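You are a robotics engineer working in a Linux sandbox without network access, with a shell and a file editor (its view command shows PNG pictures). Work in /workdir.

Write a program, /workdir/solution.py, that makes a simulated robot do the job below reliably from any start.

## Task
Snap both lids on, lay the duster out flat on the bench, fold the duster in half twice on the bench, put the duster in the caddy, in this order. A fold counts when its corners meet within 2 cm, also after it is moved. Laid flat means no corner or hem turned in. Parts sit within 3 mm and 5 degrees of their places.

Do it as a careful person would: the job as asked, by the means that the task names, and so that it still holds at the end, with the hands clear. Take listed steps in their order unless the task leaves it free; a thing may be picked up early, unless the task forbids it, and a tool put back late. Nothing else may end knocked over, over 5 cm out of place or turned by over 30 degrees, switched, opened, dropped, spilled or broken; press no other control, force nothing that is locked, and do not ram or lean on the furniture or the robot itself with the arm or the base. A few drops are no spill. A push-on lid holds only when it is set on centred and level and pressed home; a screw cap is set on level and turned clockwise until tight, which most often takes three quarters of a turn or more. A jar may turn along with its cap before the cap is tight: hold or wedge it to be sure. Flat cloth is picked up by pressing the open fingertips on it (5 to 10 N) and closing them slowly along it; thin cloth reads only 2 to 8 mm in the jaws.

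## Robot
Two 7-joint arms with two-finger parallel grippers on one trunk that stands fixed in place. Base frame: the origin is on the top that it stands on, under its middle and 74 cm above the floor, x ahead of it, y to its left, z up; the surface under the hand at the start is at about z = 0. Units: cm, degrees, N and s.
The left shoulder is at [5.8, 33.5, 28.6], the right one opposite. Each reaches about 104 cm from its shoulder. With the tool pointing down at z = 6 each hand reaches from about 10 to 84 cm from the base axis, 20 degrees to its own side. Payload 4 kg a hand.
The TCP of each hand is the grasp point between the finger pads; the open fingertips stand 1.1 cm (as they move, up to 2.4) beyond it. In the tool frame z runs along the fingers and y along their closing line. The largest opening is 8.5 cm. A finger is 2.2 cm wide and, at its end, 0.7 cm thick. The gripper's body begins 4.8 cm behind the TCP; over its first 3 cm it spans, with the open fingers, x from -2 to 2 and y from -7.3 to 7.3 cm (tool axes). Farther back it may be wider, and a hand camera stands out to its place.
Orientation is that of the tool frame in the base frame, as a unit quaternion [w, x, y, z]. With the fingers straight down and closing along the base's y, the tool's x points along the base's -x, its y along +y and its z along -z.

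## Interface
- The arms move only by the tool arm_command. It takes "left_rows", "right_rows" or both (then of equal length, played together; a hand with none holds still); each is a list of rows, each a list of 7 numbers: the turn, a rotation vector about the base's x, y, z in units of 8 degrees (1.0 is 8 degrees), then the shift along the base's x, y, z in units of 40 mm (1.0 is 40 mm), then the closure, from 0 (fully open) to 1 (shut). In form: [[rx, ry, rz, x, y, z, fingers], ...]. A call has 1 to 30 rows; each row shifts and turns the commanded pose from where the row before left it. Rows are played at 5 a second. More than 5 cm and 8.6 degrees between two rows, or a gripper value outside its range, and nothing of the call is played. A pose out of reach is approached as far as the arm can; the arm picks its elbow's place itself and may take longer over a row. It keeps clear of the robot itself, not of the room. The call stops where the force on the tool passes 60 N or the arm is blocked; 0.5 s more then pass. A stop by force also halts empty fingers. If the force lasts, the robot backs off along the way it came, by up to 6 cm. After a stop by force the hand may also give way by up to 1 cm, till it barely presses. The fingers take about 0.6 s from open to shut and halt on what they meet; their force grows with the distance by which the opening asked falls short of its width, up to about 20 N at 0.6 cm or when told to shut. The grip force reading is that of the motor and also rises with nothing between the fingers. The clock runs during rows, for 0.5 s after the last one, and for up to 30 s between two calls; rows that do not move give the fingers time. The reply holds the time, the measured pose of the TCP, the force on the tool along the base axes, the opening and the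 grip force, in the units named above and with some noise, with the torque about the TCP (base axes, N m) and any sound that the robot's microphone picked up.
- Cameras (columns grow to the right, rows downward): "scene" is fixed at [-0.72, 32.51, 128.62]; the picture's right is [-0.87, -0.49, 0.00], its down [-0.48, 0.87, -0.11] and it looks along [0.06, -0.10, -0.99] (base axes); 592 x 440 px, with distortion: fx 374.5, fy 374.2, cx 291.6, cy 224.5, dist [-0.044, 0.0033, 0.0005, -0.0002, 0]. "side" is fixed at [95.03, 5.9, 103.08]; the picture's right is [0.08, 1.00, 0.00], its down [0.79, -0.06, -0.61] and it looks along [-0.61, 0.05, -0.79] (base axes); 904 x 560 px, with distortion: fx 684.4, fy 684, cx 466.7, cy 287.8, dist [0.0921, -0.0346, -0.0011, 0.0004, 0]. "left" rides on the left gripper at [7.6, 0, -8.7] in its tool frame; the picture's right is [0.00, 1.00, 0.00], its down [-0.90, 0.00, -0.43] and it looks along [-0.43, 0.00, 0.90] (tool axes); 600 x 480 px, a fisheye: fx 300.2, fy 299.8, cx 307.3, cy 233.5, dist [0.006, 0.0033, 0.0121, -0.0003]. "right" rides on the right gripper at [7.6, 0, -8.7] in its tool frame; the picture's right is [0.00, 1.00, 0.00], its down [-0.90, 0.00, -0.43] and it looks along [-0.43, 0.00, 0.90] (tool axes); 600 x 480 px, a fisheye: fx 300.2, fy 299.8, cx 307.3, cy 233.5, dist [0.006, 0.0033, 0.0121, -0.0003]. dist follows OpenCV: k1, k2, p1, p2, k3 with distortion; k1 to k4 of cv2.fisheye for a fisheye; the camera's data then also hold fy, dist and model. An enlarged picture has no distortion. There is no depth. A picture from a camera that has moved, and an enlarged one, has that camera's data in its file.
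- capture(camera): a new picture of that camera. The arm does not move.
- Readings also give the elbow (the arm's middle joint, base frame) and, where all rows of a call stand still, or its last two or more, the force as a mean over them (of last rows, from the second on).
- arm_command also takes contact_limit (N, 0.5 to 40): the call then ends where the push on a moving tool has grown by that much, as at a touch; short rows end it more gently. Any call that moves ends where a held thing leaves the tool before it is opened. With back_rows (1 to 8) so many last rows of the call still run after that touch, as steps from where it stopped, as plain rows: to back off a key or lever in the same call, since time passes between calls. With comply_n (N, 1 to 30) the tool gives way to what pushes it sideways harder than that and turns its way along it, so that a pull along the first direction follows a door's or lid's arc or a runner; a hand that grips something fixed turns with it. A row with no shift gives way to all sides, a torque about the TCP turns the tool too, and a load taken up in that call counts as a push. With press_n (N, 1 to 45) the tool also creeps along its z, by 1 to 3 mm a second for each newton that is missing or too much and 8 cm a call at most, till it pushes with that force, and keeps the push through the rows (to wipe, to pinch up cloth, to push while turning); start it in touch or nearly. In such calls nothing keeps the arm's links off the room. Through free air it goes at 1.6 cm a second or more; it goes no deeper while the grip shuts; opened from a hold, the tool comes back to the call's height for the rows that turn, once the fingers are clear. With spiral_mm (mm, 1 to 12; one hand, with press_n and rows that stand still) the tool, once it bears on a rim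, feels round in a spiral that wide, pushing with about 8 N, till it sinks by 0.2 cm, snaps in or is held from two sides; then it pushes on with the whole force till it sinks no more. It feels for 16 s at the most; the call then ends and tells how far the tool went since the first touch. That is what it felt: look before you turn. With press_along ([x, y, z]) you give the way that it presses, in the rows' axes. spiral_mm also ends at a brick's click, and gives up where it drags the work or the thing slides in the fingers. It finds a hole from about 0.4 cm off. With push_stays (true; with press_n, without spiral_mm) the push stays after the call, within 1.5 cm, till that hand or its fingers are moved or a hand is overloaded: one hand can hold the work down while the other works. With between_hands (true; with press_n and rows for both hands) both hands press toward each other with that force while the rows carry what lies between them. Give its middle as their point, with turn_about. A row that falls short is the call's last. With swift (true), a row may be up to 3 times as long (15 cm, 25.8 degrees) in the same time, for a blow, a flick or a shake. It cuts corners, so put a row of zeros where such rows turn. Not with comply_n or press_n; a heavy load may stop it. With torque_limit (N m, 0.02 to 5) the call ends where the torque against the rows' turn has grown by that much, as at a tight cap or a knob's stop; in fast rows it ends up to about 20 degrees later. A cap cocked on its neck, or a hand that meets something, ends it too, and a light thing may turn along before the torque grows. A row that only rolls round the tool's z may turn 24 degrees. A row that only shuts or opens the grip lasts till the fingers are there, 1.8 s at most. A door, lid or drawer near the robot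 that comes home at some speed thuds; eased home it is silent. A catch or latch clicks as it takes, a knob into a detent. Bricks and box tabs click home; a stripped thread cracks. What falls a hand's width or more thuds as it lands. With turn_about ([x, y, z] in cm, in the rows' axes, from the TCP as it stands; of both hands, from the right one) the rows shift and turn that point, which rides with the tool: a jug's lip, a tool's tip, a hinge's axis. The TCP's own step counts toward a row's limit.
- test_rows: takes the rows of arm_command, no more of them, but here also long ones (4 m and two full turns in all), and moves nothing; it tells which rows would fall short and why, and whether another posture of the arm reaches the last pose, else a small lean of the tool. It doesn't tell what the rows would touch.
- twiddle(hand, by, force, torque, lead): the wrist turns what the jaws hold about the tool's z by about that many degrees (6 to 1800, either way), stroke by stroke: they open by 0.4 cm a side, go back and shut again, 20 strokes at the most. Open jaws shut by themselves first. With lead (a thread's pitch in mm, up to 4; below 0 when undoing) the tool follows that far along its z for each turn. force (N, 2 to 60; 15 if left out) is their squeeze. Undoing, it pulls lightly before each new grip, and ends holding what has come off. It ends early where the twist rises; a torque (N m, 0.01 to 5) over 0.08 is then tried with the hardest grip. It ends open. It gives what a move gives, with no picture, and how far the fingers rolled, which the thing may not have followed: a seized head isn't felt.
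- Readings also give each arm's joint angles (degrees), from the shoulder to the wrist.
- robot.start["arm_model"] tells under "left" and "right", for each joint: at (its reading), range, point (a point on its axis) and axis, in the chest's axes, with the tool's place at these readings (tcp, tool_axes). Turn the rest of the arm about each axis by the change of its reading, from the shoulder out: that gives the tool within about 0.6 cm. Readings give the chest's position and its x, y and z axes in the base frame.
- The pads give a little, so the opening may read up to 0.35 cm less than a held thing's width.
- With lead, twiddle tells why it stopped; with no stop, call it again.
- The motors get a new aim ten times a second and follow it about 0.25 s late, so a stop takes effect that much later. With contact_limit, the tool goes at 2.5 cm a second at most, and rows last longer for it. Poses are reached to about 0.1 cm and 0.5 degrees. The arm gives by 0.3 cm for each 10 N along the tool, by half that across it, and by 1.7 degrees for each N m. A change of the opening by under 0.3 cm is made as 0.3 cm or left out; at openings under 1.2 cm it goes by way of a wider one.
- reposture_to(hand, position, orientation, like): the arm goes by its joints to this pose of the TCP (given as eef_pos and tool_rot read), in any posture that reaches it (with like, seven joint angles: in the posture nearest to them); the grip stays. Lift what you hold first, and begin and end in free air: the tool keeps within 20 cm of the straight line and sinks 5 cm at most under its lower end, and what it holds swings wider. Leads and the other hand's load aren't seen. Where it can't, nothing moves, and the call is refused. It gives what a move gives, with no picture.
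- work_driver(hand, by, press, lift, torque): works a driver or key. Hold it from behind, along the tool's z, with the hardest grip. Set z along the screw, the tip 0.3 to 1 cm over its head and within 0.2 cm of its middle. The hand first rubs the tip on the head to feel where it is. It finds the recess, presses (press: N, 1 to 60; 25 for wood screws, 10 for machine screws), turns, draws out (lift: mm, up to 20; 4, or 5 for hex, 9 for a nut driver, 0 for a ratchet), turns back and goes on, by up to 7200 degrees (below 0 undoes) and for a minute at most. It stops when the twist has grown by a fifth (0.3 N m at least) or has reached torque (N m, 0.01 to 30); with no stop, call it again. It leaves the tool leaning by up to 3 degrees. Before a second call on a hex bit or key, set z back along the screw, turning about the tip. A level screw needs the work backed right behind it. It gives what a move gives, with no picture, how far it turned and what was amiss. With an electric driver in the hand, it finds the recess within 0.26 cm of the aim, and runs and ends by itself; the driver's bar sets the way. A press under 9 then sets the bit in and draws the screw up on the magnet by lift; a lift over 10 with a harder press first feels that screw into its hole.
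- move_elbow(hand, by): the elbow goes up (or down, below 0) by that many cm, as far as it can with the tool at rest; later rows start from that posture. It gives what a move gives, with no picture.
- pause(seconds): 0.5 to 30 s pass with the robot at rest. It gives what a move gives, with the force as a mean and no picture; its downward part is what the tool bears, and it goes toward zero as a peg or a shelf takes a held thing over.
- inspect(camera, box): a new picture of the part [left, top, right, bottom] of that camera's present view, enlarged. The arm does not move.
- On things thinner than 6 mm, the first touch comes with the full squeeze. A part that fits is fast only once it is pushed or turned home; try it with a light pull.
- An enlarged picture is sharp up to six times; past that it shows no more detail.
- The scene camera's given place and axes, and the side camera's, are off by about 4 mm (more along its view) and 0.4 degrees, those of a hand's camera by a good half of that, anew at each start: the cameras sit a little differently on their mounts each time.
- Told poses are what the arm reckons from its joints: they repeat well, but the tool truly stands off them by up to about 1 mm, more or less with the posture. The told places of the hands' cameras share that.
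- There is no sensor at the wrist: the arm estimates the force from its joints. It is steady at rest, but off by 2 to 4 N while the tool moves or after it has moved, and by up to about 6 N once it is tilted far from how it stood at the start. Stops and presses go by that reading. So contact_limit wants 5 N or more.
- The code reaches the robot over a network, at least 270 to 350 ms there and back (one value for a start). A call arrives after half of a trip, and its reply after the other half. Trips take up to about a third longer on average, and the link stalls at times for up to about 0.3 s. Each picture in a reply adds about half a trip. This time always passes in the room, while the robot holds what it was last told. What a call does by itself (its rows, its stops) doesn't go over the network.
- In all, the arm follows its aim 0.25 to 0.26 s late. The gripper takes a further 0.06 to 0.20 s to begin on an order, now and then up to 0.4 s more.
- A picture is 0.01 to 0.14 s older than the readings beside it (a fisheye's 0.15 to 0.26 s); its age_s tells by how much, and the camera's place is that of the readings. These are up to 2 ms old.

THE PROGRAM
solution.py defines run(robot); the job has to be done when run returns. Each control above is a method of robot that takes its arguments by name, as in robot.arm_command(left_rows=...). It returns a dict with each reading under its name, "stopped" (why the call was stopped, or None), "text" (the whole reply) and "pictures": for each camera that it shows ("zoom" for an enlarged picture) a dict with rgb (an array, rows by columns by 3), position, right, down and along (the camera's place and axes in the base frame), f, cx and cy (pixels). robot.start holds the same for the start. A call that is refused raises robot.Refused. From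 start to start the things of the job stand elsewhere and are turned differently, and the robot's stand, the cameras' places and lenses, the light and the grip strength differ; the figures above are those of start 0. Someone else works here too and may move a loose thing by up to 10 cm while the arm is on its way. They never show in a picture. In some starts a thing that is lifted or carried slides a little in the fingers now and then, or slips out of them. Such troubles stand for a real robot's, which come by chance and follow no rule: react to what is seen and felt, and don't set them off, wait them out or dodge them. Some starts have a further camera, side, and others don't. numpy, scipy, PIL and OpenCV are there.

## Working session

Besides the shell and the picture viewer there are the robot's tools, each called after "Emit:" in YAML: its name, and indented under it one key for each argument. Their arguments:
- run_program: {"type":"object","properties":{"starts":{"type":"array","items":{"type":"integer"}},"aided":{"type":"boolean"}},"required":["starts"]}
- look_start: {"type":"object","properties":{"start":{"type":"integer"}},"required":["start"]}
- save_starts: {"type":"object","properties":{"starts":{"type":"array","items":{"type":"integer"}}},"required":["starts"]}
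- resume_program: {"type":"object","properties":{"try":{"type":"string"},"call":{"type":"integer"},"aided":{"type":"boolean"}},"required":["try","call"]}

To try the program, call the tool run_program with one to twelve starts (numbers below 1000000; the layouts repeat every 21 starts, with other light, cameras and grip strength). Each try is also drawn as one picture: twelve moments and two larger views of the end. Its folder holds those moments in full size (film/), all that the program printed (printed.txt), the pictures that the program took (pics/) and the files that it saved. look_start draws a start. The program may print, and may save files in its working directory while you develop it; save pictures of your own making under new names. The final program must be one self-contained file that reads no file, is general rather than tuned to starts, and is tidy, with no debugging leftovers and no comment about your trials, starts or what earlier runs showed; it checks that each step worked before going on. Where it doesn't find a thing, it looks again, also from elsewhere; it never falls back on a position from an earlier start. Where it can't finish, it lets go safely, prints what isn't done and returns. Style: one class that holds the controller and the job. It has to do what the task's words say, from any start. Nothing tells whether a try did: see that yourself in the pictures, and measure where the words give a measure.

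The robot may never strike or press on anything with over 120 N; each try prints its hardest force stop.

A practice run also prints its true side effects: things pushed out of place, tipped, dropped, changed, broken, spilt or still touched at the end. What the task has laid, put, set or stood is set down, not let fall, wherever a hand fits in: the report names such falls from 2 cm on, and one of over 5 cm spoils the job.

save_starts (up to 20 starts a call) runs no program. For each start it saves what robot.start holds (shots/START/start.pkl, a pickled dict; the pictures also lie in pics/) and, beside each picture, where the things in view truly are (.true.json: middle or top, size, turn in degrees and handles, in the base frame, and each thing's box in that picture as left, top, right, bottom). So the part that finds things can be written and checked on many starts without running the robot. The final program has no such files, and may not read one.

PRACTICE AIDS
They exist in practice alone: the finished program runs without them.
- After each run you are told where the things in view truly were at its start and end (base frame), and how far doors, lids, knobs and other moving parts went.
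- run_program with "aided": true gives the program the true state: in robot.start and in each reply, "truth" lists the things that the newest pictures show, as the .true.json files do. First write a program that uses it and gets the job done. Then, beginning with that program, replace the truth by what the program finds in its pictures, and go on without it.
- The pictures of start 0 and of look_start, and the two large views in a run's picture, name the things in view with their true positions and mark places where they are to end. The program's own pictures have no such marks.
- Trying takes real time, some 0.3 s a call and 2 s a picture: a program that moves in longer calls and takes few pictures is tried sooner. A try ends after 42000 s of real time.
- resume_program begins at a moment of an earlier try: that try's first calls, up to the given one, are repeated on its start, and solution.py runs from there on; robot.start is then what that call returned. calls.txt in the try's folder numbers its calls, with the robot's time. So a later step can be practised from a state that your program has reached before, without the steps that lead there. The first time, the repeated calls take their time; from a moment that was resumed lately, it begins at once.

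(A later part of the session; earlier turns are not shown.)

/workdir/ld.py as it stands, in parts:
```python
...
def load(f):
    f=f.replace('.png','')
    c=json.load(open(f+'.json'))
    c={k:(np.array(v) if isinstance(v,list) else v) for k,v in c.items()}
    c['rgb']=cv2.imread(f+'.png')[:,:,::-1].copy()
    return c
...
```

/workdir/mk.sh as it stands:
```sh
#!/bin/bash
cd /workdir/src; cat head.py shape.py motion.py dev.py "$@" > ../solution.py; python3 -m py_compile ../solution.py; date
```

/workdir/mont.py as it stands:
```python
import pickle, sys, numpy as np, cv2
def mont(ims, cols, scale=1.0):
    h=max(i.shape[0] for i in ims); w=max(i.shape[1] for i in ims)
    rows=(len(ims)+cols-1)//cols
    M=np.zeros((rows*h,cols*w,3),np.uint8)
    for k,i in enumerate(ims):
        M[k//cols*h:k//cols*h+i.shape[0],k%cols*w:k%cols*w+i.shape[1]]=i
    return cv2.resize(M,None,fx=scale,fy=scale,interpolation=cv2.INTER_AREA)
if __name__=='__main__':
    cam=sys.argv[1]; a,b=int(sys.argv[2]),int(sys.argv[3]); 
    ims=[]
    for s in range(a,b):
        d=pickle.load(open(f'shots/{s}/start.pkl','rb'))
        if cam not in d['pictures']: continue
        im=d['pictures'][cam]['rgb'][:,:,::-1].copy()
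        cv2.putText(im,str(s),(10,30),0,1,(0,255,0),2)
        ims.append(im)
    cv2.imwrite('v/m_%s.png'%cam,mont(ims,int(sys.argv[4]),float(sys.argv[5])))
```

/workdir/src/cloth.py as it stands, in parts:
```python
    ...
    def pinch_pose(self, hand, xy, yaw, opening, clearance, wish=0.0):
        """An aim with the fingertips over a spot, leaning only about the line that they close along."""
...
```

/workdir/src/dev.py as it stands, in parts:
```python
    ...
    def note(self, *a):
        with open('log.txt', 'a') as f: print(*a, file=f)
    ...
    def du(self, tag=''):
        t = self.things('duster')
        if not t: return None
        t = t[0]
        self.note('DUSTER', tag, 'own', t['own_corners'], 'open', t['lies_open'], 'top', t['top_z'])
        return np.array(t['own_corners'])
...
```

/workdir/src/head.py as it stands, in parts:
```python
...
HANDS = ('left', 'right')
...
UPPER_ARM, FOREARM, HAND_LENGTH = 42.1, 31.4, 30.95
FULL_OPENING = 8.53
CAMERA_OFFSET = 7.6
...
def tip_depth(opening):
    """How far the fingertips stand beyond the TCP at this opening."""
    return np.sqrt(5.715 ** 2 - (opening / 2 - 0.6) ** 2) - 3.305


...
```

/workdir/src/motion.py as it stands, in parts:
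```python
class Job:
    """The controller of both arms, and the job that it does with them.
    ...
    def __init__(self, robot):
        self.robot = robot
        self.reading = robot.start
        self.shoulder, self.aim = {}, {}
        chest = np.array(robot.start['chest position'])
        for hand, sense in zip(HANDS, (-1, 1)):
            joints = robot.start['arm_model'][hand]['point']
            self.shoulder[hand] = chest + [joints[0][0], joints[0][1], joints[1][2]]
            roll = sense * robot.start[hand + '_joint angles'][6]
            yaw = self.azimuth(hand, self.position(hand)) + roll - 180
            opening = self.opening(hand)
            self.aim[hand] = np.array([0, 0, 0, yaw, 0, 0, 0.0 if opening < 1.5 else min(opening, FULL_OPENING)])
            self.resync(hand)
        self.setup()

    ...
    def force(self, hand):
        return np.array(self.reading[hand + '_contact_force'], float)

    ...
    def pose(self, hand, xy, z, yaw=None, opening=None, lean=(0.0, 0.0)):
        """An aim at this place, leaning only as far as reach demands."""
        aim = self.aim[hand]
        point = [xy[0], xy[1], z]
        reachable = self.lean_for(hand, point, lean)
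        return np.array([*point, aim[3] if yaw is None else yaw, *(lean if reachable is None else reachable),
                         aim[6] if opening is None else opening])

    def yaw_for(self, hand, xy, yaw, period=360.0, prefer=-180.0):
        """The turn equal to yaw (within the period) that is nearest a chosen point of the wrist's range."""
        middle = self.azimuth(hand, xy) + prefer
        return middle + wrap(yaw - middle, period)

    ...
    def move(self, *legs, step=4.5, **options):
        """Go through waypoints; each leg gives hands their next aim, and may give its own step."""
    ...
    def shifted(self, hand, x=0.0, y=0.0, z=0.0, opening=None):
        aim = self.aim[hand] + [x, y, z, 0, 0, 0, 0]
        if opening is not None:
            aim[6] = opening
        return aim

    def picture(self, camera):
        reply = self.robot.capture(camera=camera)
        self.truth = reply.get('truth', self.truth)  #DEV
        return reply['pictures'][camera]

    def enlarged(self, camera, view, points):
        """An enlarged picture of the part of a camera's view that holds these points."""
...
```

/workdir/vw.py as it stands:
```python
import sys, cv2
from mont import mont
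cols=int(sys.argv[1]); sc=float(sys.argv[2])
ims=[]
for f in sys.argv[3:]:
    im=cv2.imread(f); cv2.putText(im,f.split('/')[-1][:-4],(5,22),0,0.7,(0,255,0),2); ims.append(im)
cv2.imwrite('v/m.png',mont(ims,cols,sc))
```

View /workdir/v/m.png

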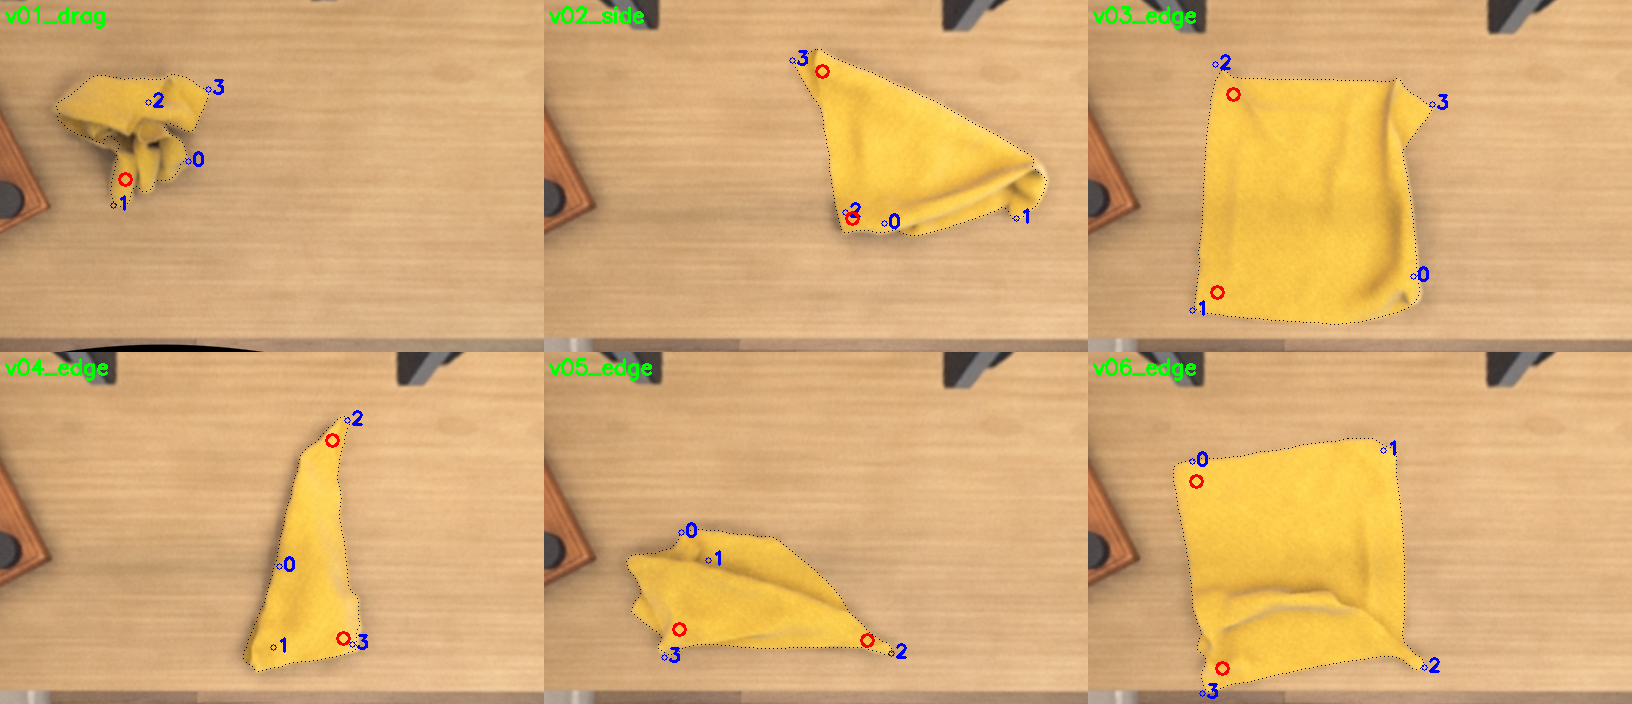

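```bash
cd /workdir && ls runs/007_start0/pics | head; cat runs/007_start0/calls.txt | sed -n 1,50p | cut -c1-120; python3 - <<'E'
import cv2,glob
from mont import mont
fs=sorted(glob.glob('runs/00[1-6]_*/pics/*zoom*.png'))
print(len(fs)); print(fs[:40])
E
```

```text
000_left.json
000_left.png
000_right.json
000_right.png
000_scene.json
000_scene.png
000_side.json
000_side.png
003_left.json
003_left.png
1 6.5 s arm_command
2 6.8 s capture
3 9.8 s arm_command
4 11.4 s arm_command
5 14.8 s arm_command
6 16.3 s arm_command
7 17.8 s arm_command
8 25.3 s arm_command
9 26.9 s arm_command
10 30.0 s arm_command
11 31.8 s arm_command
12 34.8 s arm_command
13 35.2 s capture
14 41.2 s arm_command
15 43.0 s arm_command
16 44.0 s arm_command
17 45.0 s arm_command
18 47.7 s arm_command
19 49.2 s arm_command
20 51.2 s arm_command
21 56.0 s arm_command
22 57.7 s arm_command
23 61.6 s arm_command
24 63.9 s arm_command
25 65.7 s arm_command
26 69.5 s arm_command
27 69.8 s capture
28 73.7 s arm_command
29 75.3 s arm_command
30 76.3 s arm_command
31 78.5 s arm_command
32 80.0 s arm_command
33 82.0 s arm_command
34 85.5 s arm_command
35 89.4 s arm_command
36 90.8 s arm_command
37 92.6 s arm_command
38 97.0 s arm_command
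39 97.3 s capture
40 101.7 s arm_command
41 104.0 s arm_command
42 105.1 s arm_command
43 106.1 s arm_command
44 109.0 s arm_command
45 110.5 s arm_command
46 112.4 s arm_command
47 116.6 s arm_command
48 118.6 s arm_command
49 122.4 s arm_command
50 123.8 s arm_command
6
['runs/003_start0/pics/003_zoom.png', 'runs/003_start0/pics/010_zoom.png', 'runs/004_start0/pics/009_zoom.png', 'runs/004_start0/pics/031_zoom.png', 'runs/004_start0/pics/043_zoom.png', 'runs/005_start0/pics/060_zoom.png']
```

```bash
cd /workdir && grep -n -v DUSTER runs/007_start0/log.txt | sed -n '1,48p' | cut -c1-230; grep -n -v DUSTER runs/007_start0/log.txt | tail -14 | cut -c1-230
```

```text
1:VAR {'depth': 3.4, 'pinch': {'opening': 3.4, 'force': 9.0, 'rows': 5}, 'slack': 0.8, 'tries': 6} 1.0
2:  . t=6.5 (0s) L [34.4, 7.9, 35.0] y-180 l0 F[1, 0, -1] w8.53 g0.0 R [37.9, -19.0, 26.0] y0 l0 F[-1, 0, 0] w8.53 g0.0 
4:SHAPE 174 faults 4.75 16.25 edges []
5:  . t=9.8 (7s) L [36.4, 3.5, 3.3] y-199 l0 F[0, -1, 0] w3.35 g0.1 
6:  . t=11.4 (19s) L [36.4, 3.5, 2.7] y-199 l0 F[0, -1, 8] w3.38 g0.1 
7:  . t=14.8 (43s) L [36.5, 3.5, 2.8] y-199 l0 F[1, 0, 8] w1.44 g1.9 
8:  . t=16.3 (59s) L [36.5, 3.4, 3.0] y-199 l0 F[0, -1, 5] w0.79 g14.5 
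9:  . t=17.8 (70s) L [36.4, 3.6, 5.6] y-199 l0 F[0, -1, -1] w0.61 g10.5 
10:PINCH {'opening': 3.4, 'force': 9.0, 'rows': 5} {'left': (np.float64(0.0), 0.61, 10.5)}
11:  . t=25.3 (120s) L [38.0, 33.6, 12.4] y-183 l0 F[1, -1, -2] w0.43 g20.2 
12:  . t=26.9 (133s) L [38.0, 46.8, 3.6] y-199 l0 F[1, -2, 4] w0.43 g19.8 
13:  . t=30.0 (155s) L [37.9, 47.0, 3.5] y-199 l0 F[1, -2, -2] w3.46 g0.1 
14:  . t=31.8 (165s) L [38.0, 46.8, 14.2] y-199 l0 F[1, -1, -1] w3.46 g0.1 
15:  . t=34.8 (168s) L [38.4, 18.8, 35.1] y-180 l0 F[1, 0, -1] w8.53 g0.0 R [37.9, -19.0, 26.0] y0 l0 F[-1, 0, 0] w8.53 g0.1 
17:SHAPE 416 faults 4.01 17.38 edges [np.float64(8.0)]
18:  . t=41.2 (179s) L [22.6, 22.0, 3.6] y-110 l22 F[1, 0, -1] w3.35 g0.2 R [41.3, 26.6, 3.3] y-30 l0 F[0, -1, -2] w3.35 g0.1 
19:  . t=43.0 (188s) L [22.6, 22.0, 2.7] y-110 l22 F[2, -1, 3] w3.38 g0.1 R [41.4, 26.7, 2.5] y-30 l0 F[-1, -2, 3] w3.35 g0.0 
20:  . t=44.0 (195s) L [22.6, 21.9, 2.6] y-110 l22 F[2, -1, 9] w3.46 g1.1 R [41.4, 26.7, 2.5] y-30 l0 F[-1, -2, 4] w3.35 g0.3 
21:  . t=45.0 (201s) L [22.6, 21.9, 2.6] y-110 l22 F[2, -1, 7] w3.46 g0.9 R [41.4, 26.8, 2.5] y-30 l0 F[0, -2, 5] w3.38 g0.3 
22:  . t=47.7 (220s) L [22.7, 21.8, 2.8] y-110 l22 F[2, -2, 6] w1.19 g1.5 R [41.5, 26.9, 2.6] y-30 l0 F[0, 0, 4] w1.22 g1.8 OFF0.6 
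23:  . t=49.2 (230s) L [22.6, 22.0, 2.8] y-110 l22 F[1, -2, 0] w0.36 g2.7 R [41.4, 26.8, 2.6] y-30 l0 F[-1, 0, 2] w0.36 g2.2 
24:  . t=51.2 (242s) L [22.6, 21.9, 5.8] y-110 l22 F[1, 0, -2] w0.25 g19.4 R [41.3, 26.6, 5.3] y-30 l0 F[-2, 2, -1] w0.22 g19.6 
25:PINCH {'opening': 3.4, 'force': 9.0, 'rows': 5} {'left': (np.float64(22.0), 0.25, 19.4), 'right': (np.float64(0.0), 0.22, 19.6)}
26:  . t=56.0 (272s) L [37.9, 24.4, 34.1] y-212 l0 F[0, -2, 0] w0.25 g20.0 R [38.0, 7.3, 34.1] y-132 l0 F[-2, 0, -2] w0.22 g19.8 
27:  . t=57.7 (283s) L [37.9, 25.5, 34.1] y-212 l0 F[1, -3, -1] w0.25 g20.1 R [38.0, 6.3, 34.0] y-132 l0 F[-1, 2, -1] w0.22 g19.4 {'contact_limit': 5} stopped in row 4 (right hand): the force on the tool changed by as much as was 
28:SPAN 18.8 19.3 [ 1.2 -2.8 -1. ] [-1.2  2.  -1.4]
29:  . t=61.6 (309s) L [25.5, 25.3, 3.1] y-212 l7 F[3, 0, 2] w0.25 g19.6 R [25.4, 6.7, 3.0] y-132 l0 F[0, -1, -2] w0.22 g19.9 
30:  . t=63.9 (320s) L [25.4, 25.3, 3.2] y-212 l7 F[2, 0, -2] w3.53 g0.0 R [25.5, 6.7, 3.0] y-132 l0 F[0, -1, -2] w3.53 g0.1 
31:  . t=65.7 (322s) L [25.5, 25.3, 14.0] y-212 l7 F[1, -1, -1] w3.53 g0.1 R [25.4, 6.7, 14.0] y-132 l0 F[0, 0, -1] w3.53 g0.0 
32:  . t=69.5 (325s) L [38.5, 19.0, 35.0] y-180 l0 F[1, -1, -3] w8.53 g0.0 R [38.0, -19.1, 26.0] y-132 l0 F[-1, -1, -1] w8.53 g0.0 
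34:SHAPE 788 faults 3.21 6.35 edges [np.float64(1.0), np.float64(4.9), np.float64(6.1)]
35:  . t=73.7 (330s) L [25.9, 6.2, 3.3] y-154 l0 F[1, 0, -1] w3.35 g0.0 R [50.6, 4.1, 3.2] y-51 l0 F[-1, -1, -1] w3.35 g0.0 
36:  . t=75.3 (335s) L [25.9, 6.2, 2.5] y-154 l0 F[1, 0, 7] w3.38 g0.7 R [50.6, 4.2, 2.5] y-51 l0 F[-1, -3, 3] w3.38 g0.7 
37:  . t=76.3 (339s) L [25.9, 6.2, 2.5] y-154 l0 F[0, 0, 8] w3.46 g0.7 R [50.7, 4.2, 2.4] y-51 l0 F[-2, -4, 6] w3.38 g0.6 
38:  . t=78.5 (349s) L [26.1, 6.0, 2.6] y-154 l0 F[3, -2, 8] w1.33 g2.0 R [50.6, 4.2, 2.6] y-51 l0 F[-3, -2, 6] w1.33 g2.2 
39:  . t=80.0 (358s) L [26.0, 6.1, 2.6] y-154 l0 F[2, -1, 5] w0.5 g2.7 R [50.6, 4.2, 2.6] y-51 l0 F[-2, 0, 3] w0.11 g19.8 
40:  . t=82.0 (369s) L [26.0, 6.2, 5.5] y-154 l0 F[2, -1, -2] w0.25 g19.4 R [50.6, 4.1, 5.4] y-51 l0 F[-1, 1, -1] w0.11 g20.1 
41:PINCH {'opening': 3.4, 'force': 9.0, 'rows': 5} {'left': (np.float64(0.0), 0.25, 19.4), 'right': (np.float64(0.0), 0.11, 20.1)}
42:  . t=85.5 (388s) L [37.4, 27.2, 33.1] y-240 l0 F[1, -1, -2] w0.22 g19.8 R [38.6, 3.9, 33.1] y-137 l0 F[0, 0, -2] w0.0 g16.4 stopped in row 14 (right hand): the held thing left the tool; the commanded pose is now the measured o
43:  . t=89.4 (416s) L [25.4, 27.7, 3.0] y-240 l8 F[2, -2, 1] w0.22 g19.5 R [25.4, 4.3, 3.0] y-137 l0 F[-1, 1, -1] w0.0 g16.4 
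44:  . t=90.8 (424s) L [25.5, 27.7, 3.0] y-240 l8 F[2, -2, 1] w3.53 g0.1 R [25.6, 4.3, 3.0] y-137 l0 F[-2, 0, -1] w3.49 g0.0 
45:  . t=92.6 (429s) L [25.5, 27.7, 14.0] y-240 l8 F[2, 0, -1] w3.53 g0.0 R [25.5, 4.3, 14.0] y-137 l0 F[-1, -1, -2] w3.49 g0.0 
46:  . t=97.0 (433s) L [38.4, 19.1, 34.9] y-180 l0 F[0, -1, 0] w8.5 g0.1 R [38.0, -19.0, 25.9] y-137 l0 F[0, -1, -1] w8.53 g0.0 
48:SHAPE 253 faults 1.05 23.77 edges [np.float64(3.0), np.float64(5.8), np.float64(16.5)]
49:  . t=101.7 (442s) L [25.4, 29.5, 3.3] y-209 l10 F[2, 0, -1] w3.46 g0.0 R [49.6, 30.7, 3.3] y-131 l10 F[0, 0, -2] w3.35 g0.1 
50:  . t=104.0 (454s) L [25.4, 29.4, 2.5] y-209 l10 F[1, 0, 8] w3.49 g1.6 R [49.7, 30.7, 2.6] y-131 l10 F[0, 0, 3] w3.38 g0.2 
51:  . t=105.1 (460s) L [25.4, 29.4, 2.5] y-209 l10 F[1, 0, 7] w3.49 g0.9 R [49.7, 30.7, 2.6] y-131 l10 F[0, -1, 4] w3.38 g0.3 
52:  . t=106.1 (465s) L [25.4, 29.4, 2.5] y-209 l10 F[1, 0, 7] w3.49 g0.9 R [49.7, 30.7, 2.6] y-131 l10 F[-1, -1, 5] w3.38 g0.8 
82:  . t=165.3 (732s) L [53.6, 4.9, 3.2] y-220 l0 F[1, 0, -1] w3.46 g0.1 R [30.4, 1.4, 3.1] y-125 l0 F[0, -1, -1] w3.38 g0.0 
83:  . t=166.9 (737s) L [53.6, 4.8, 2.5] y-220 l0 F[1, 0, 5] w3.46 g0.7 R [30.4, 1.5, 2.5] y-125 l0 F[-1, -1, 8] w3.38 g0.2 
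84:  . t=167.9 (742s) L [53.6, 4.8, 2.5] y-220 l0 F[1, -1, 6] w3.49 g0.5 R [30.4, 1.5, 2.5] y-125 l0 F[-1, -1, 7] w3.38 g0.7 
85:  . t=171.2 (757s) L [53.8, 4.7, 2.6] y-220 l0 F[2, 0, 5] w1.33 g1.8 R [30.6, 1.5, 2.6] y-125 l0 F[0, 0, 7] w1.22 g1.4 
86:  . t=172.7 (765s) L [53.6, 4.8, 2.6] y-220 l0 F[2, 0, 2] w0.25 g2.6 R [30.5, 1.6, 2.6] y-125 l0 F[1, 1, 4] w0.22 g19.7 
87:  . t=174.2 (773s) L [53.6, 4.9, 5.4] y-220 l0 F[1, -1, -2] w0.25 g1.8 R [30.3, 1.4, 5.4] y-125 l0 F[0, 1, -1] w0.22 g20.0 
88:PINCH {'opening': 3.4, 'force': 9.0, 'rows': 5} {'left': (np.float64(0.0), 0.25, 1.8), 'right': (np.float64(0.0), 0.22, 20.0)}
89:  . t=177.9 (791s) L [38.0, 27.1, 33.9] y-137 l0 F[1, -1, -1] w0.22 g19.5 R [38.1, 4.8, 33.8] y-43 l0 F[-2, 0, -3] w0.22 g19.3 
90:  . t=179.8 (799s) L [38.1, 28.4, 34.0] y-137 l0 F[1, -4, -1] w0.22 g19.4 R [38.0, 3.4, 33.8] y-43 l0 F[-1, 2, -1] w0.22 g20.2 {'contact_limit': 5} stopped in row 6 (left hand): the force on the tool changed by as much as was a
91:SPAN 23.5 25.1 [ 1.3 -3.7 -0.8] [-0.8  1.6 -0.7]
92:  . t=183.8 (817s) L [50.5, 28.2, 2.9] y-137 l0 F[0, -2, 1] w0.22 g19.5 R [50.7, 3.7, 3.0] y-43 l0 F[-2, 0, -2] w0.22 g19.8 
93:  . t=185.2 (823s) L [50.5, 28.2, 2.9] y-137 l0 F[0, -1, -1] w3.49 g0.0 R [50.6, 3.8, 3.0] y-43 l0 F[-2, -2, -3] w3.53 g0.1 
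94:  . t=187.6 (827s) L [50.5, 28.2, 14.0] y-137 l0 F[0, -1, -2] w3.49 g0.0 R [50.6, 3.7, 13.9] y-43 l0 F[-1, -2, -2] w3.53 g0.1 
95:STUCK the duster is not spread out flat
```

```bash
cd /workdir && python3 - <<'E'
import pickle,numpy as np
for s in (0,3,15,22):
    d=pickle.load(open(f'shots/{s}/start.pkl','rb'))
    print(s,d['chest position'],d['chest axes'][0],[np.round(d['arm_model'][h]['point'][:2],1).tolist() for h in ('left','right')], d['left_joint angles'], d['right_joint angles'], d['left_eef_pos'], d['right_eef_pos'])
for s in range(21):
    d=pickle.load(open(f'shots/{s}/start.pkl','rb'))
    print(s,d['left_joint angles'], d['right_joint angles'], d['left_eef_pos'], d['right_eef_pos'], 'side' in d['pictures'])
print(d['arm_model']['left']['range'], d['arm_model']['right']['range'])
E
grep DUSTER runs/007_start0/log.txt | sed -n 3p
```

```text
0 [-0.0, 0.01, 28.58] [1.0, -0.0002, 0.0] [[[6.0, 33.0, -12.8], [5.8, 33.5, 0.0]], [[6.0, -33.0, -12.8], [6.4, -33.4, 0.0]]] [-19.0, 19.8, 21.3, 91.8, -7.6, 69.8, -138.2] [44.9, 23.7, -3.0, 86.4, 1.3, 69.9, 132.0] [41.98, 57.4, 26.24] [37.58, 0.9, 25.35]
3 [0.03, -0.0, 28.58] [1.0, -0.0002, 0.0] [[[6.0, 33.0, -12.8], [6.5, 32.7, 0.0]], [[6.0, -33.0, -12.8], [6.1, -33.5, 0.0]]] [119.5, -42.5, 72.3, 94.0, 40.7, 98.8, 134.6] [14.9, 26.3, -28.2, 81.9, 12.5, 74.9, 136.1] [42.07, 34.46, 34.31] [45.4, -7.37, 27.42]
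15 [-0.0, 0.01, 28.58] [1.0, 0.0, 0.0] [[[6.0, 33.0, -12.8], [6.3, 33.4, 0.0]], [[6.0, -33.0, -12.8], [6.4, -33.4, 0.0]]] [32.3, 28.4, 62.0, 94.4, -26.0, 73.1, -145.3] [43.3, 19.2, -2.3, 81.7, 0.8, 79.1, 134.4] [48.84, 39.28, 24.96] [37.61, -1.42, 31.48]
22 [-0.01, 0.02, 28.58] [1.0, -0.0002, 0.0] [[[6.0, 33.0, -12.8], [6.5, 32.8, 0.0]], [[6.0, -33.0, -12.8], [6.4, -33.4, 0.0]]] [118.0, -44.3, 79.7, 90.6, 43.8, 96.7, 144.1] [42.4, 20.9, -3.1, 89.2, 1.1, 69.9, 134.3] [45.5, 39.42, 32.33] [37.55, -1.68, 26.16]
0 [-19.0, 19.8, 21.3, 91.8, -7.6, 69.8, -138.2] [44.9, 23.7, -3.0, 86.4, 1.3, 69.9, 132.0] [41.98, 57.4, 26.24] [37.58, 0.9, 25.35] True
1 [29.1, 7.2, 53.9, 99.9, -6.0, 75.9, -153.8] [45.1, 18.5, 0.5, 77.5, -0.2, 84.0, 135.3] [39.17, 43.67, 31.6] [37.58, -1.42, 34.21] True
2 [-10.6, 15.0, 29.0, 93.4, -7.5, 73.5, -139.1] [50.8, 28.2, -0.1, 80.5, 0.0, 71.4, 129.0] [40.07, 54.89, 29.22] [37.21, 5.54, 24.65] True
3 [119.5, -42.5, 72.3, 94.0, 40.7, 98.8, 134.6] [14.9, 26.3, -28.2, 81.9, 12.5, 74.9, 136.1] [42.07, 34.46, 34.31] [45.4, -7.37, 27.42] True
4 [-4.8, 29.0, 38.8, 76.2, -17.9, 80.9, -137.1] [47.9, 22.4, 0.3, 77.2, -0.1, 80.3, 132.4] [49.8, 56.06, 29.09] [37.57, 1.91, 31.26] True
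5 [-15.5, 28.4, 22.8, 82.5, -11.1, 71.4, -140.5] [47.3, 24.2, 0.7, 87.8, -0.3, 68.0, 133.4] [48.72, 57.31, 24.36] [37.61, 0.94, 24.24] True
6 [-3.9, 33.5, 40.4, 77.9, -21.6, 76.3, -135.4] [48.8, 25.8, -0.7, 81.7, 0.3, 72.5, 130.5] [51.64, 56.24, 24.77] [37.44, 3.67, 26.08] True
7 [-22.2, 25.7, 20.1, 85.1, -9.0, 70.8, -136.6] [50.9, 25.1, 0.7, 66.2, -0.3, 88.8, 129.8] [44.86, 60.42, 25.01] [37.29, 5.05, 35.09] True
8 [-25.4, 24.4, 18.9, 85.8, -8.2, 71.1, -134.7] [48.8, 25.5, -0.1, 82.2, 0.0, 72.3, 131.1] [43.04, 61.67, 25.6] [37.5, 3.29, 26.08] True
9 [-21.5, 25.4, 24.3, 86.6, -10.8, 70.3, -132.7] [46.0, 20.3, -0.4, 74.4, 0.0, 85.3, 133.7] [43.26, 61.56, 24.83] [37.61, 0.28, 34.51] True
10 [-0.6, 19.8, 34.2, 85.6, -11.2, 78.1, -144.5] [47.5, 22.5, 0.1, 79.5, -0.1, 78.0, 132.6] [45.96, 51.09, 30.5] [37.58, 1.59, 29.99] True
11 [-14.3, 6.4, 23.7, 93.9, -2.5, 80.3, -141.7] [50.4, 25.2, 0.5, 73.5, -0.2, 81.2, 130.1] [35.38, 53.48, 34.07] [37.33, 4.71, 30.93] True
12 [-10.1, 11.4, 27.4, 89.2, -5.3, 80.6, -142.1] [48.9, 37.9, 4.6, 55.4, -2.8, 86.7, 134.9] [39.31, 53.6, 33.64] [45.13, 8.87, 29.01] True
13 [-52.0, 36.2, -86.5, 98.1, 36.6, 81.3, 140.0] [12.3, 20.5, -25.4, 79.2, 8.7, 82.2, 142.6] [43.64, 32.41, 27.62] [44.62, -11.02, 33.0] True
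14 [-35.7, 35.4, -67.5, 82.8, 32.5, 83.2, 148.3] [10.0, 24.6, -30.2, 87.3, 12.8, 71.5, 138.0] [51.16, 30.69, 28.89] [44.87, -10.14, 26.18] True
15 [32.3, 28.4, 62.0, 94.4, -26.0, 73.1, -145.3] [43.3, 19.2, -2.3, 81.7, 0.8, 79.1, 134.4] [48.84, 39.28, 24.96] [37.61, -1.42, 31.48] True
16 [27.4, 7.7, 53.3, 93.3, -6.2, 82.2, -153.4] [52.4, 25.3, 3.4, 72.0, -1.6, 82.8, 130.9] [39.97, 44.11, 34.87] [37.34, 4.98, 31.69] True
17 [-24.8, 24.4, 21.9, 79.5, -9.0, 77.7, -132.9] [44.6, 21.0, -2.3, 81.6, 1.0, 77.4, 133.0] [43.22, 62.93, 29.15] [37.62, 0.02, 30.07] True
18 [11.6, 17.3, 33.8, 87.2, -9.6, 78.6, -157.2] [48.4, 25.2, -0.8, 81.2, 0.3, 73.6, 130.9] [47.22, 42.45, 31.34] [37.48, 3.3, 26.83] True
19 [-8.5, 16.8, 27.1, 85.4, -7.7, 79.7, -143.9] [49.9, 37.8, 7.2, 59.7, -4.4, 82.8, 136.4] [43.6, 53.09, 32.09] [45.19, 8.37, 26.88] True
20 [-4.1, 11.3, 24.9, 97.0, -5.0, 73.0, -150.0] [48.5, 22.5, 1.2, 77.7, -0.5, 79.8, 132.7] [40.71, 48.59, 29.5] [37.56, 1.91, 30.95] True
[[-175.0, 175.0], [-126.0, 126.0], [-175.0, 175.0], [2.0, 145.0], [-175.0, 175.0], [-117.0, 117.0], [-175.0, 175.0]] [[-175.0, 175.0], [-126.0, 126.0], [-175.0, 175.0], [2.0, 145.0], [-175.0, 175.0], [-117.0, 117.0], [-175.0, 175.0]]
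DUSTER  own [[48.6, 28.7, 0.1], [52.8, 1.1, 0.4], [22.1, 3.9, 0.4], [27.1, 31.1, 0.1]] open 0.82 top 3.3
```

```bash
cd /workdir && python3 - <<'E'
import re
s=open('src/motion.py').read()
s=s.replace("""            joints = robot.start['arm_model'][hand]['point']
            self.shoulder[hand] = chest + [joints[0][0], joints[0][1], joints[1][2]]
""","""            self.shoulder[hand] = chest + [SHOULDER_AHEAD, -sense * SHOULDER_ASIDE, 0.0]
""")
open('src/motion.py','w').write(s)
s=open('src/head.py').read()
s=s.replace("FULL_OPENING = 8.53","SHOULDER_AHEAD, SHOULDER_ASIDE = 6.0, 33.0\nFULL_OPENING = 8.53")
open('src/head.py','w').write(s)
s=open('src/dev.py').read()
s+='''    views = {}
    def peek(self, tag, centre, size=9.0, camera='side'):
        if camera not in self.views or camera in HANDS:
            try: self.views[camera] = self.picture(camera)
            except self.robot.Refused: camera = 'scene'; self.views[camera] = self.picture(camera)
        view = self.views[camera]
        c = np.array([*centre[:2], centre[2] if len(centre) > 2 else 1.5])
        pts = [c + size*(a*np.array(view['right']) + b*np.array(view['down'])) for a in (-1, 1) for b in (-.75, .75)]
        z = self.enlarged(camera, view, pts)
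        self.nsave += 1
        cv2.imwrite(f'p{self.nsave:02d}_{tag}.png', cv2.resize(z['rgb'][:, :, ::-1], (480, 360), interpolation=cv2.INTER_AREA))
'''
open('src/dev.py','w').write(s)
E
cat > src/x3.py <<'E'

    def setup(self):
        self.free_from = 1.0
    def down(self, hand, xy, yaw, opening, force=7):
        low = self.pinch_pose(hand, np.array(xy, float), yaw, opening, 0.8)
        self.move({hand: self.pose(hand, low[:2], 10.0, low[3], opening, low[4:6])}, {hand: low, 'step': 3.0})
        self.rest = self.force(hand)[2]
        self.move({hand: self.shifted(hand, z=-0.85), 'rows': 4})
        for _ in range(3):
            miss = force - (self.force(hand)[2] - self.rest)
            if abs(miss) < 2: break
            self.move({hand: self.shifted(hand, z=-np.clip(miss / 32, -0.5, 0.25))})
    def close(self, hand):
        a = self.aim[hand].copy()
        self.before = a
        legs = []
        for o in np.linspace(a[6], 1.4, int(np.ceil((a[6]-1.4)/0.6))+1)[1:]:
            legs.append({hand: self.shifted(hand, z=tip_depth(o) - tip_depth(a[6]), opening=o)})
        self.move(*legs)
        self.move({hand: self.shifted(hand, z=0.1, opening=0.0)})
        for _ in range(4):
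            if self.reading[hand + '_grip_force'] > 12: break
            self.move({hand: self.shifted(hand), 'rows': 2})
    def reverse(self, hand, opening):
        a = self.aim[hand].copy()
        a[2] = self.before[2] + tip_depth(0) - tip_depth(self.before[6]) + 0.03
        self.move({hand: a, 'step': 1.5})
        legs = []
        for o in np.linspace(1.4, opening, int(np.ceil((opening-1.4)/0.6))+1):
            legs.append({hand: self.shifted(hand, z=tip_depth(o) - tip_depth(0), opening=o)})
        self.move(*legs)
        self.move({hand: self.shifted(hand, z=8), 'step': 2.5})
    def trial(self, tag, hand, xy, yaw, opening, lift=4):
        self.note('TRIAL', tag)
        self.down(hand, xy, self.yaw_for(hand, xy, yaw, 180), opening)
        self.peek(tag + 'a', xy)
        self.close(hand)
        self.peek(tag + 'b', xy)
        self.move({hand: self.shifted(hand, z=lift), 'step': 1.5})
        self.peek(tag + 'c', [*xy, 3])
        self.reverse(hand, opening + 0.5)
        self.peek(tag + 'd', xy)
        self.du(tag)
    def work(self):
        self.picture('left')
        self.trial('mid6', 'left', (38, 13), 0, 6.0)
        self.trial('edge5', 'left', (38, 4.2), 0, 5.0)
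        self.trial('corner', 'left', (49.6, 4.0), 0, 5.0)

def run(robot):
    Job(robot).work()
E
./mk.sh cloth.py x3.py
```

```text
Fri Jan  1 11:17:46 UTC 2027
```

Emit:
resume_program:
  try: "007_start0"
  call: 26
  aided: true

```text
start 0: the program ran to its end; ended at 134 s after 43 calls; force stops 0; side effects: none; picture: runs/008_start0/film.png
truly, at the start (base frame, cm): pot lid middle [20.3, -20.7, 3.0], turned 28.0 degrees; pot lid middle [39.1, -10.8, 3.0], turned 28.0 degrees; duster middle [29.8, 3.9, 2.4], its own corners [[34.2, 11.5, 0.1], [39.7, 2.2, 0.1], [26.8, 6.6, 5.6], [25.2, 14.1, 0.1]], 20% lying open; bench top [16.5, 35.0, 0.0], turned -90.0 degrees; caddy top [36.5, -28.7, 0.6], turned -152.0 degrees; yellow plug middle [35.8, 75.5, 2.1], turned 90.0 degrees; yellow lead middle [45.3, 79.3, 1.7]; caddy middle [34.8, -25.5, 2.3], turned 28.0 degrees; yellow plug middle [35.8, 83.0, 2.1], turned 90.0 degrees; red plug middle [35.8, 87.5, 2.1], turned 90.0 degrees; red lead middle [45.3, 91.2, 1.7]; red plug middle [35.8, 95.0, 2.1], turned 90.0 degrees
truly, at the end (base frame, cm): pot lid middle [20.3, -20.7, 3.0], turned 28.0 degrees; pot lid middle [39.1, -10.8, 3.0], turned 28.0 degrees; duster middle [39.1, 14.0, 0.4], its own corners [[53.6, 27.9, 0.1], [51.8, -1.7, 0.4], [22.9, 0.4, 0.1], [27.1, 30.5, 0.1]], 87% lying open; bench top [16.5, 35.0, 0.0], turned -90.0 degrees; caddy top [36.5, -28.7, 0.6], turned -152.0 degrees; caddy middle [34.8, -25.5, 2.3], turned 28.0 degrees
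```

```bash
cd /workdir; python3 vw.py 4 0.85 runs/008_start0/p*.png; cut -c1-150 runs/008_start0/log.txt
```

```text
TRIAL mid6
  . t=72.6 (0s) L [37.9, 13.1, 2.6] y-180 l0 F[1, 0, -1] w6.01 g0.1 
  . t=74.3 (2s) L [38.0, 13.0, 2.0] y-180 l0 F[0, 0, 5] w6.08 g0.4 
  . t=78.7 (12s) L [38.0, 13.0, 2.6] y-180 l0 F[0, 0, 4] w1.37 g4.0 
  . t=80.2 (15s) L [38.0, 13.0, 2.6] y-180 l0 F[0, 0, 2] w1.15 g19.8 
  . t=82.2 (21s) L [38.0, 13.1, 6.4] y-180 l0 F[0, -1, -2] w1.12 g20.0 
  . t=84.2 (28s) L [38.0, 13.0, 2.6] y-180 l0 F[1, 0, 6] w1.12 g19.9 
  . t=89.3 (40s) L [38.0, 13.0, 1.9] y-180 l0 F[1, 0, 7] w6.48 g1.0 
  . t=90.9 (43s) L [38.0, 13.0, 9.8] y-180 l0 F[1, 0, -2] w6.41 g0.0 
DUSTER mid6 own [[48.9, 29.3, 0.1], [52.5, 0.8, 0.4], [22.9, 3.1, 0.3], [27.2, 31.1, 0.1]] open 0.82 top 2.8
TRIAL edge5
  . t=93.3 (46s) L [38.0, 4.3, 2.8] y-180 l0 F[0, 0, -1] w5.0 g0.0 
  . t=95.0 (48s) L [38.0, 4.2, 2.2] y-180 l0 F[1, 0, 3] w5.04 g0.6 
  . t=96.1 (51s) L [38.0, 4.2, 2.2] y-180 l0 F[0, 0, 6] w5.08 g1.3 
  . t=99.0 (58s) L [38.0, 4.3, 2.6] y-180 l0 F[1, 1, 6] w1.4 g3.7 
  . t=100.0 (62s) L [38.2, 4.1, 2.9] y-180 l0 F[2, -2, 10] w0.65 g14.3 OFF0.6 
  . t=102.0 (69s) L [38.0, 4.2, 6.4] y-180 l0 F[1, 0, -2] w0.29 g9.1 
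  . t=103.9 (75s) L [38.2, 4.2, 2.6] y-180 l0 F[3, 0, 6] w0.29 g9.6 
  . t=107.3 (83s) L [38.0, 4.2, 2.1] y-180 l0 F[2, -2, 2] w5.54 g0.6 
  . t=109.0 (87s) L [38.0, 4.3, 9.9] y-180 l0 F[1, -1, -2] w5.47 g0.2 
DUSTER edge5 own [[50.5, 29.3, 0.1], [51.5, -1.0, 0.4], [25.7, 0.3, 0.1], [26.8, 30.5, 0.1]] open 0.8 top 2.7
TRIAL corner
  . t=111.5 (89s) L [49.6, 4.0, 2.9] y-180 l0 F[1, -1, 0] w4.97 g0.1 
  . t=113.1 (92s) L [49.6, 4.0, 2.3] y-180 l0 F[0, 0, 5] w5.0 g0.9 
  . t=116.4 (101s) L [49.7, 3.9, 2.6] y-180 l0 F[2, -2, 4] w1.15 g0.7 
  . t=117.9 (106s) L [49.7, 4.0, 2.6] y-180 l0 F[2, 0, 3] w0.32 g3.3 
  . t=119.1 (111s) L [49.7, 4.0, 2.6] y-180 l0 F[2, 0, 3] w0.32 g3.2 
  . t=120.3 (115s) L [49.7, 4.0, 2.6] y-180 l0 F[2, 0, 3] w0.32 g3.9 
  . t=121.5 (120s) L [49.7, 4.0, 2.6] y-180 l0 F[2, 0, 3] w0.32 g3.1 
  . t=122.8 (125s) L [49.7, 4.0, 2.6] y-180 l0 F[2, 0, 3] w0.32 g3.5 
  . t=125.0 (133s) L [49.6, 4.0, 6.4] y-180 l0 F[1, 0, -1] w0.29 g2.7 
  . t=126.9 (140s) L [49.7, 4.0, 2.6] y-180 l0 F[0, 0, 5] w0.29 g3.1 
  . t=131.4 (150s) L [49.7, 4.0, 2.2] y-180 l0 F[2, 0, 3] w5.54 g0.1 
  . t=133.1 (152s) L [49.6, 4.1, 9.9] y-180 l0 F[1, -1, -2] w5.47 g0.0 
DUSTER corner own [[53.6, 27.9, 0.1], [51.8, -1.7, 0.4], [22.9, 0.4, 0.1], [27.1, 30.5, 0.1]] open 0.87 top 2.3
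```

View /workdir/v/m.png

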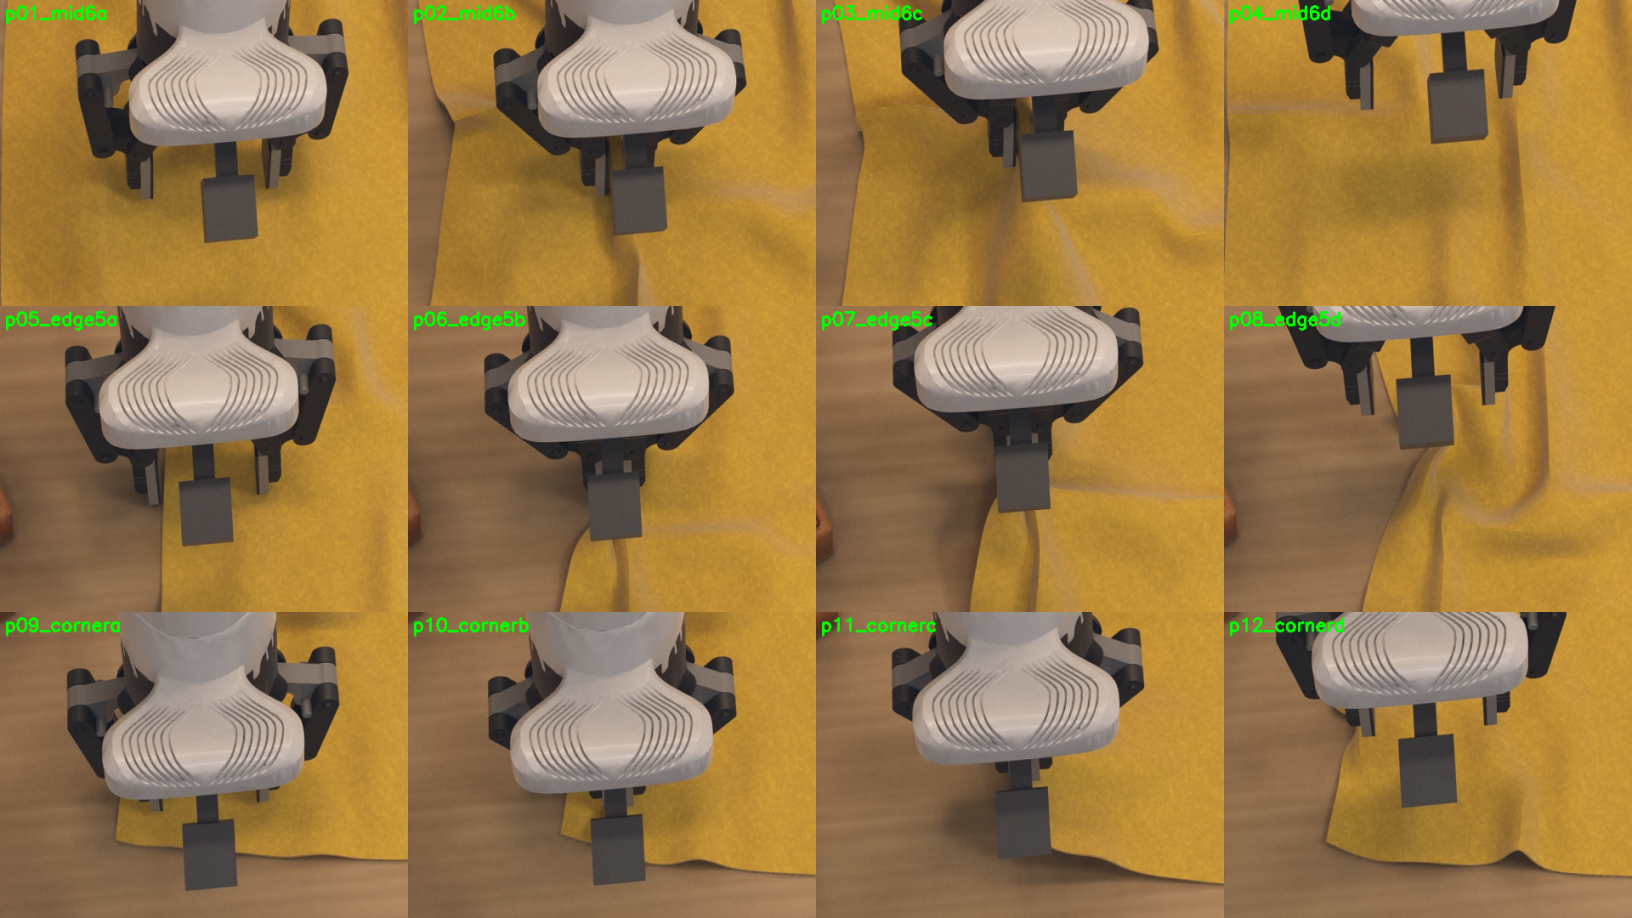

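```bash
cd /workdir && python3 - <<'E'
import glob,re
for f in sorted(glob.glob('runs/007_*/log.txt')):
    L=open(f).read().split('\n')
    for i,l in enumerate(L):
        if l.startswith('PINCH'):
            for h in 'LR':
                seq=[]
                for k in L[i-2:i+5]:
                    m=re.search(h+r' \[[^\]]*\] y\S+ l\S+ F\[[^\]]*\] w(\S+) g(\S+)',k)
                    if m and float(m[1])<2: seq.append(f'{m[1]}/{m[2]}'+('!' if 'left the tool' in k else ''))
                if seq and 'start3' not in f: print(f.split('/')[1][9:],h,' '.join(seq))
E
```

```text
0 L 0.79/14.5 0.61/10.5 0.43/20.2 0.43/19.8
0 L 0.36/2.7 0.25/19.4 0.25/20.0 0.25/20.1 0.25/19.6
0 R 0.36/2.2 0.22/19.6 0.22/19.8 0.22/19.4 0.22/19.9
0 L 0.5/2.7 0.25/19.4 0.22/19.8! 0.22/19.5
0 R 0.11/19.8 0.11/20.1 0.0/16.4! 0.0/16.4
0 L 0.5/2.5 0.32/19.9 0.32/19.8 0.32/20.4 0.32/20.0
0 R 0.58/4.0 0.5/2.8 0.29/19.5 0.32/19.8 0.32/19.6
0 L 0.47/1.8 0.32/19.7 0.32/19.7 0.32/19.7 0.32/19.9
0 R 0.58/4.3 0.25/19.6 0.25/19.6 0.25/19.8 0.25/19.7
0 L 0.25/2.6 0.25/1.8 0.22/19.5 0.22/19.4 0.22/19.5
0 R 0.22/19.7 0.22/20.0 0.22/19.3 0.22/20.2 0.22/19.8
1 L 0.56/29.0 0.44/23.4 0.36/38.0 0.36/37.7
1 L 0.48/4.1 0.32/37.5 0.32/37.5 0.32/37.8 0.32/37.5
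1 R 0.2/37.8 0.2/38.2 0.2/38.2 0.2/38.1 0.2/38.1
1 L 0.0/0.1 0.0/0.0 0.0/0.1
1 R 0.24/37.6 0.24/37.4 0.24/37.8
1 L 0.0/31.0 0.0/30.7 0.0/30.3
1 R 0.28/16.8 0.28/16.6 0.28/16.0
1 L 0.12/1.1 0.08/0.1 0.08/0.1 0.08/0.1 0.08/0.2
1 R 0.24/37.8 0.24/37.9 0.24/37.6 0.24/38.1 0.24/37.5
1 L 0.28/37.6 0.28/37.7 0.28/37.8 0.28/37.8
11 L 0.56/5.8 0.29/33.6 0.29/33.4 0.29/34.0
11 L 0.13/34.0 0.13/33.6 0.0/27.3!
11 L 0.29/13.8 0.24/12.6 0.24/12.8
11 L 0.45/3.6 0.24/33.6 0.24/33.9 0.24/33.8 0.24/33.7
11 R 0.29/3.5 0.29/3.3 0.29/3.5 0.29/4.1 0.29/4.2
11 L 0.8/17.2 0.4/3.9 0.35/3.9 0.48/7.8 0.51/7.6
11 R 0.45/3.7 0.29/33.5 0.29/34.0 0.29/33.7 0.29/34.0
11 L 0.4/3.5 0.19/33.7 0.19/33.5 0.19/33.0 0.19/33.6
11 R 0.24/33.6 0.24/34.0 0.24/33.8 0.24/34.0 0.24/34.4
16 L 0.0/0.0
16 L 0.55/2.4 0.35/21.1 0.35/22.2
16 L 0.47/4.2 0.43/2.8 0.39/2.4 0.39/2.9! 0.39/2.1
16 R 0.16/22.2 0.16/22.0 0.16/22.2 0.0/17.6! 0.0/18.3
16 L 0.47/3.3 0.23/21.9 0.23/21.8
16 L 0.0/17.5 0.0/17.9 0.0/17.5
16 R 0.0/17.5 0.0/17.4 0.0/17.3
16 L 0.35/1.9 0.16/21.5 0.16/21.6 0.16/22.0
2 L 0.44/5.6 0.4/4.4 0.4/3.8 0.4/5.1
2 L 0.32/4.3 0.25/40.8 0.25/41.0
2 R 0.21/0.0 0.0/32.7 0.0/33.2
2 L 0.32/7.9 0.29/5.8 0.29/5.8
2 L 0.0/32.9 0.0/33.1! 0.0/32.7
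2 R 0.21/40.9 0.21/40.6! 0.21/41.3
2 L 0.21/40.6 0.21/41.1 0.21/40.6 0.21/41.6 0.21/40.4
2 R 0.4/6.5 0.25/40.6 0.25/39.9 0.25/40.9 0.25/40.4
2 L 0.47/3.9 0.29/41.0 0.29/40.8
2 R 0.0/0.8 0.0/0.1 0.0/0.1
5 L 0.47/5.3 0.25/32.0 0.25/32.3
5 L 0.68/9.2 0.59/5.8 0.25/32.2 0.25/31.8 0.25/31.7
5 R 0.31/13.1 0.31/12.7 0.31/11.7 0.31/11.7 0.31/12.0
5 L 0.4/3.4 0.19/31.6 0.19/31.6 0.19/31.9 0.19/32.1
5 R 0.71/27.8 0.19/10.8 0.15/10.2 0.0/0.1 0.0/0.2
5 L 0.65/7.5 0.28/31.5 0.28/31.4 0.28/31.6
5 L 0.0/26.5 0.0/25.9 0.0/25.6
5 R 0.25/12.9 0.25/13.2 0.25/12.6
5 L 0.37/4.2 0.31/3.6 0.25/31.9
8 L 0.64/22.0 0.36/36.1 0.33/35.8 0.33/35.5
8 L 0.0/28.2 0.0/28.1 0.0/28.5
8 R 0.0/28.3 0.0/28.0 0.0/28.4
8 L 0.29/5.8 0.29/5.2 0.29/5.5 0.29/5.5
8 L 0.04/0.7 0.0/0.1! 0.0/0.0
8 R 0.33/5.8 0.29/4.1! 0.29/3.7
8 L 0.36/10.5 0.33/9.3 0.33/9.8 0.33/9.3
8 L 0.96/34.1 0.96/33.6 0.92/32.9
```

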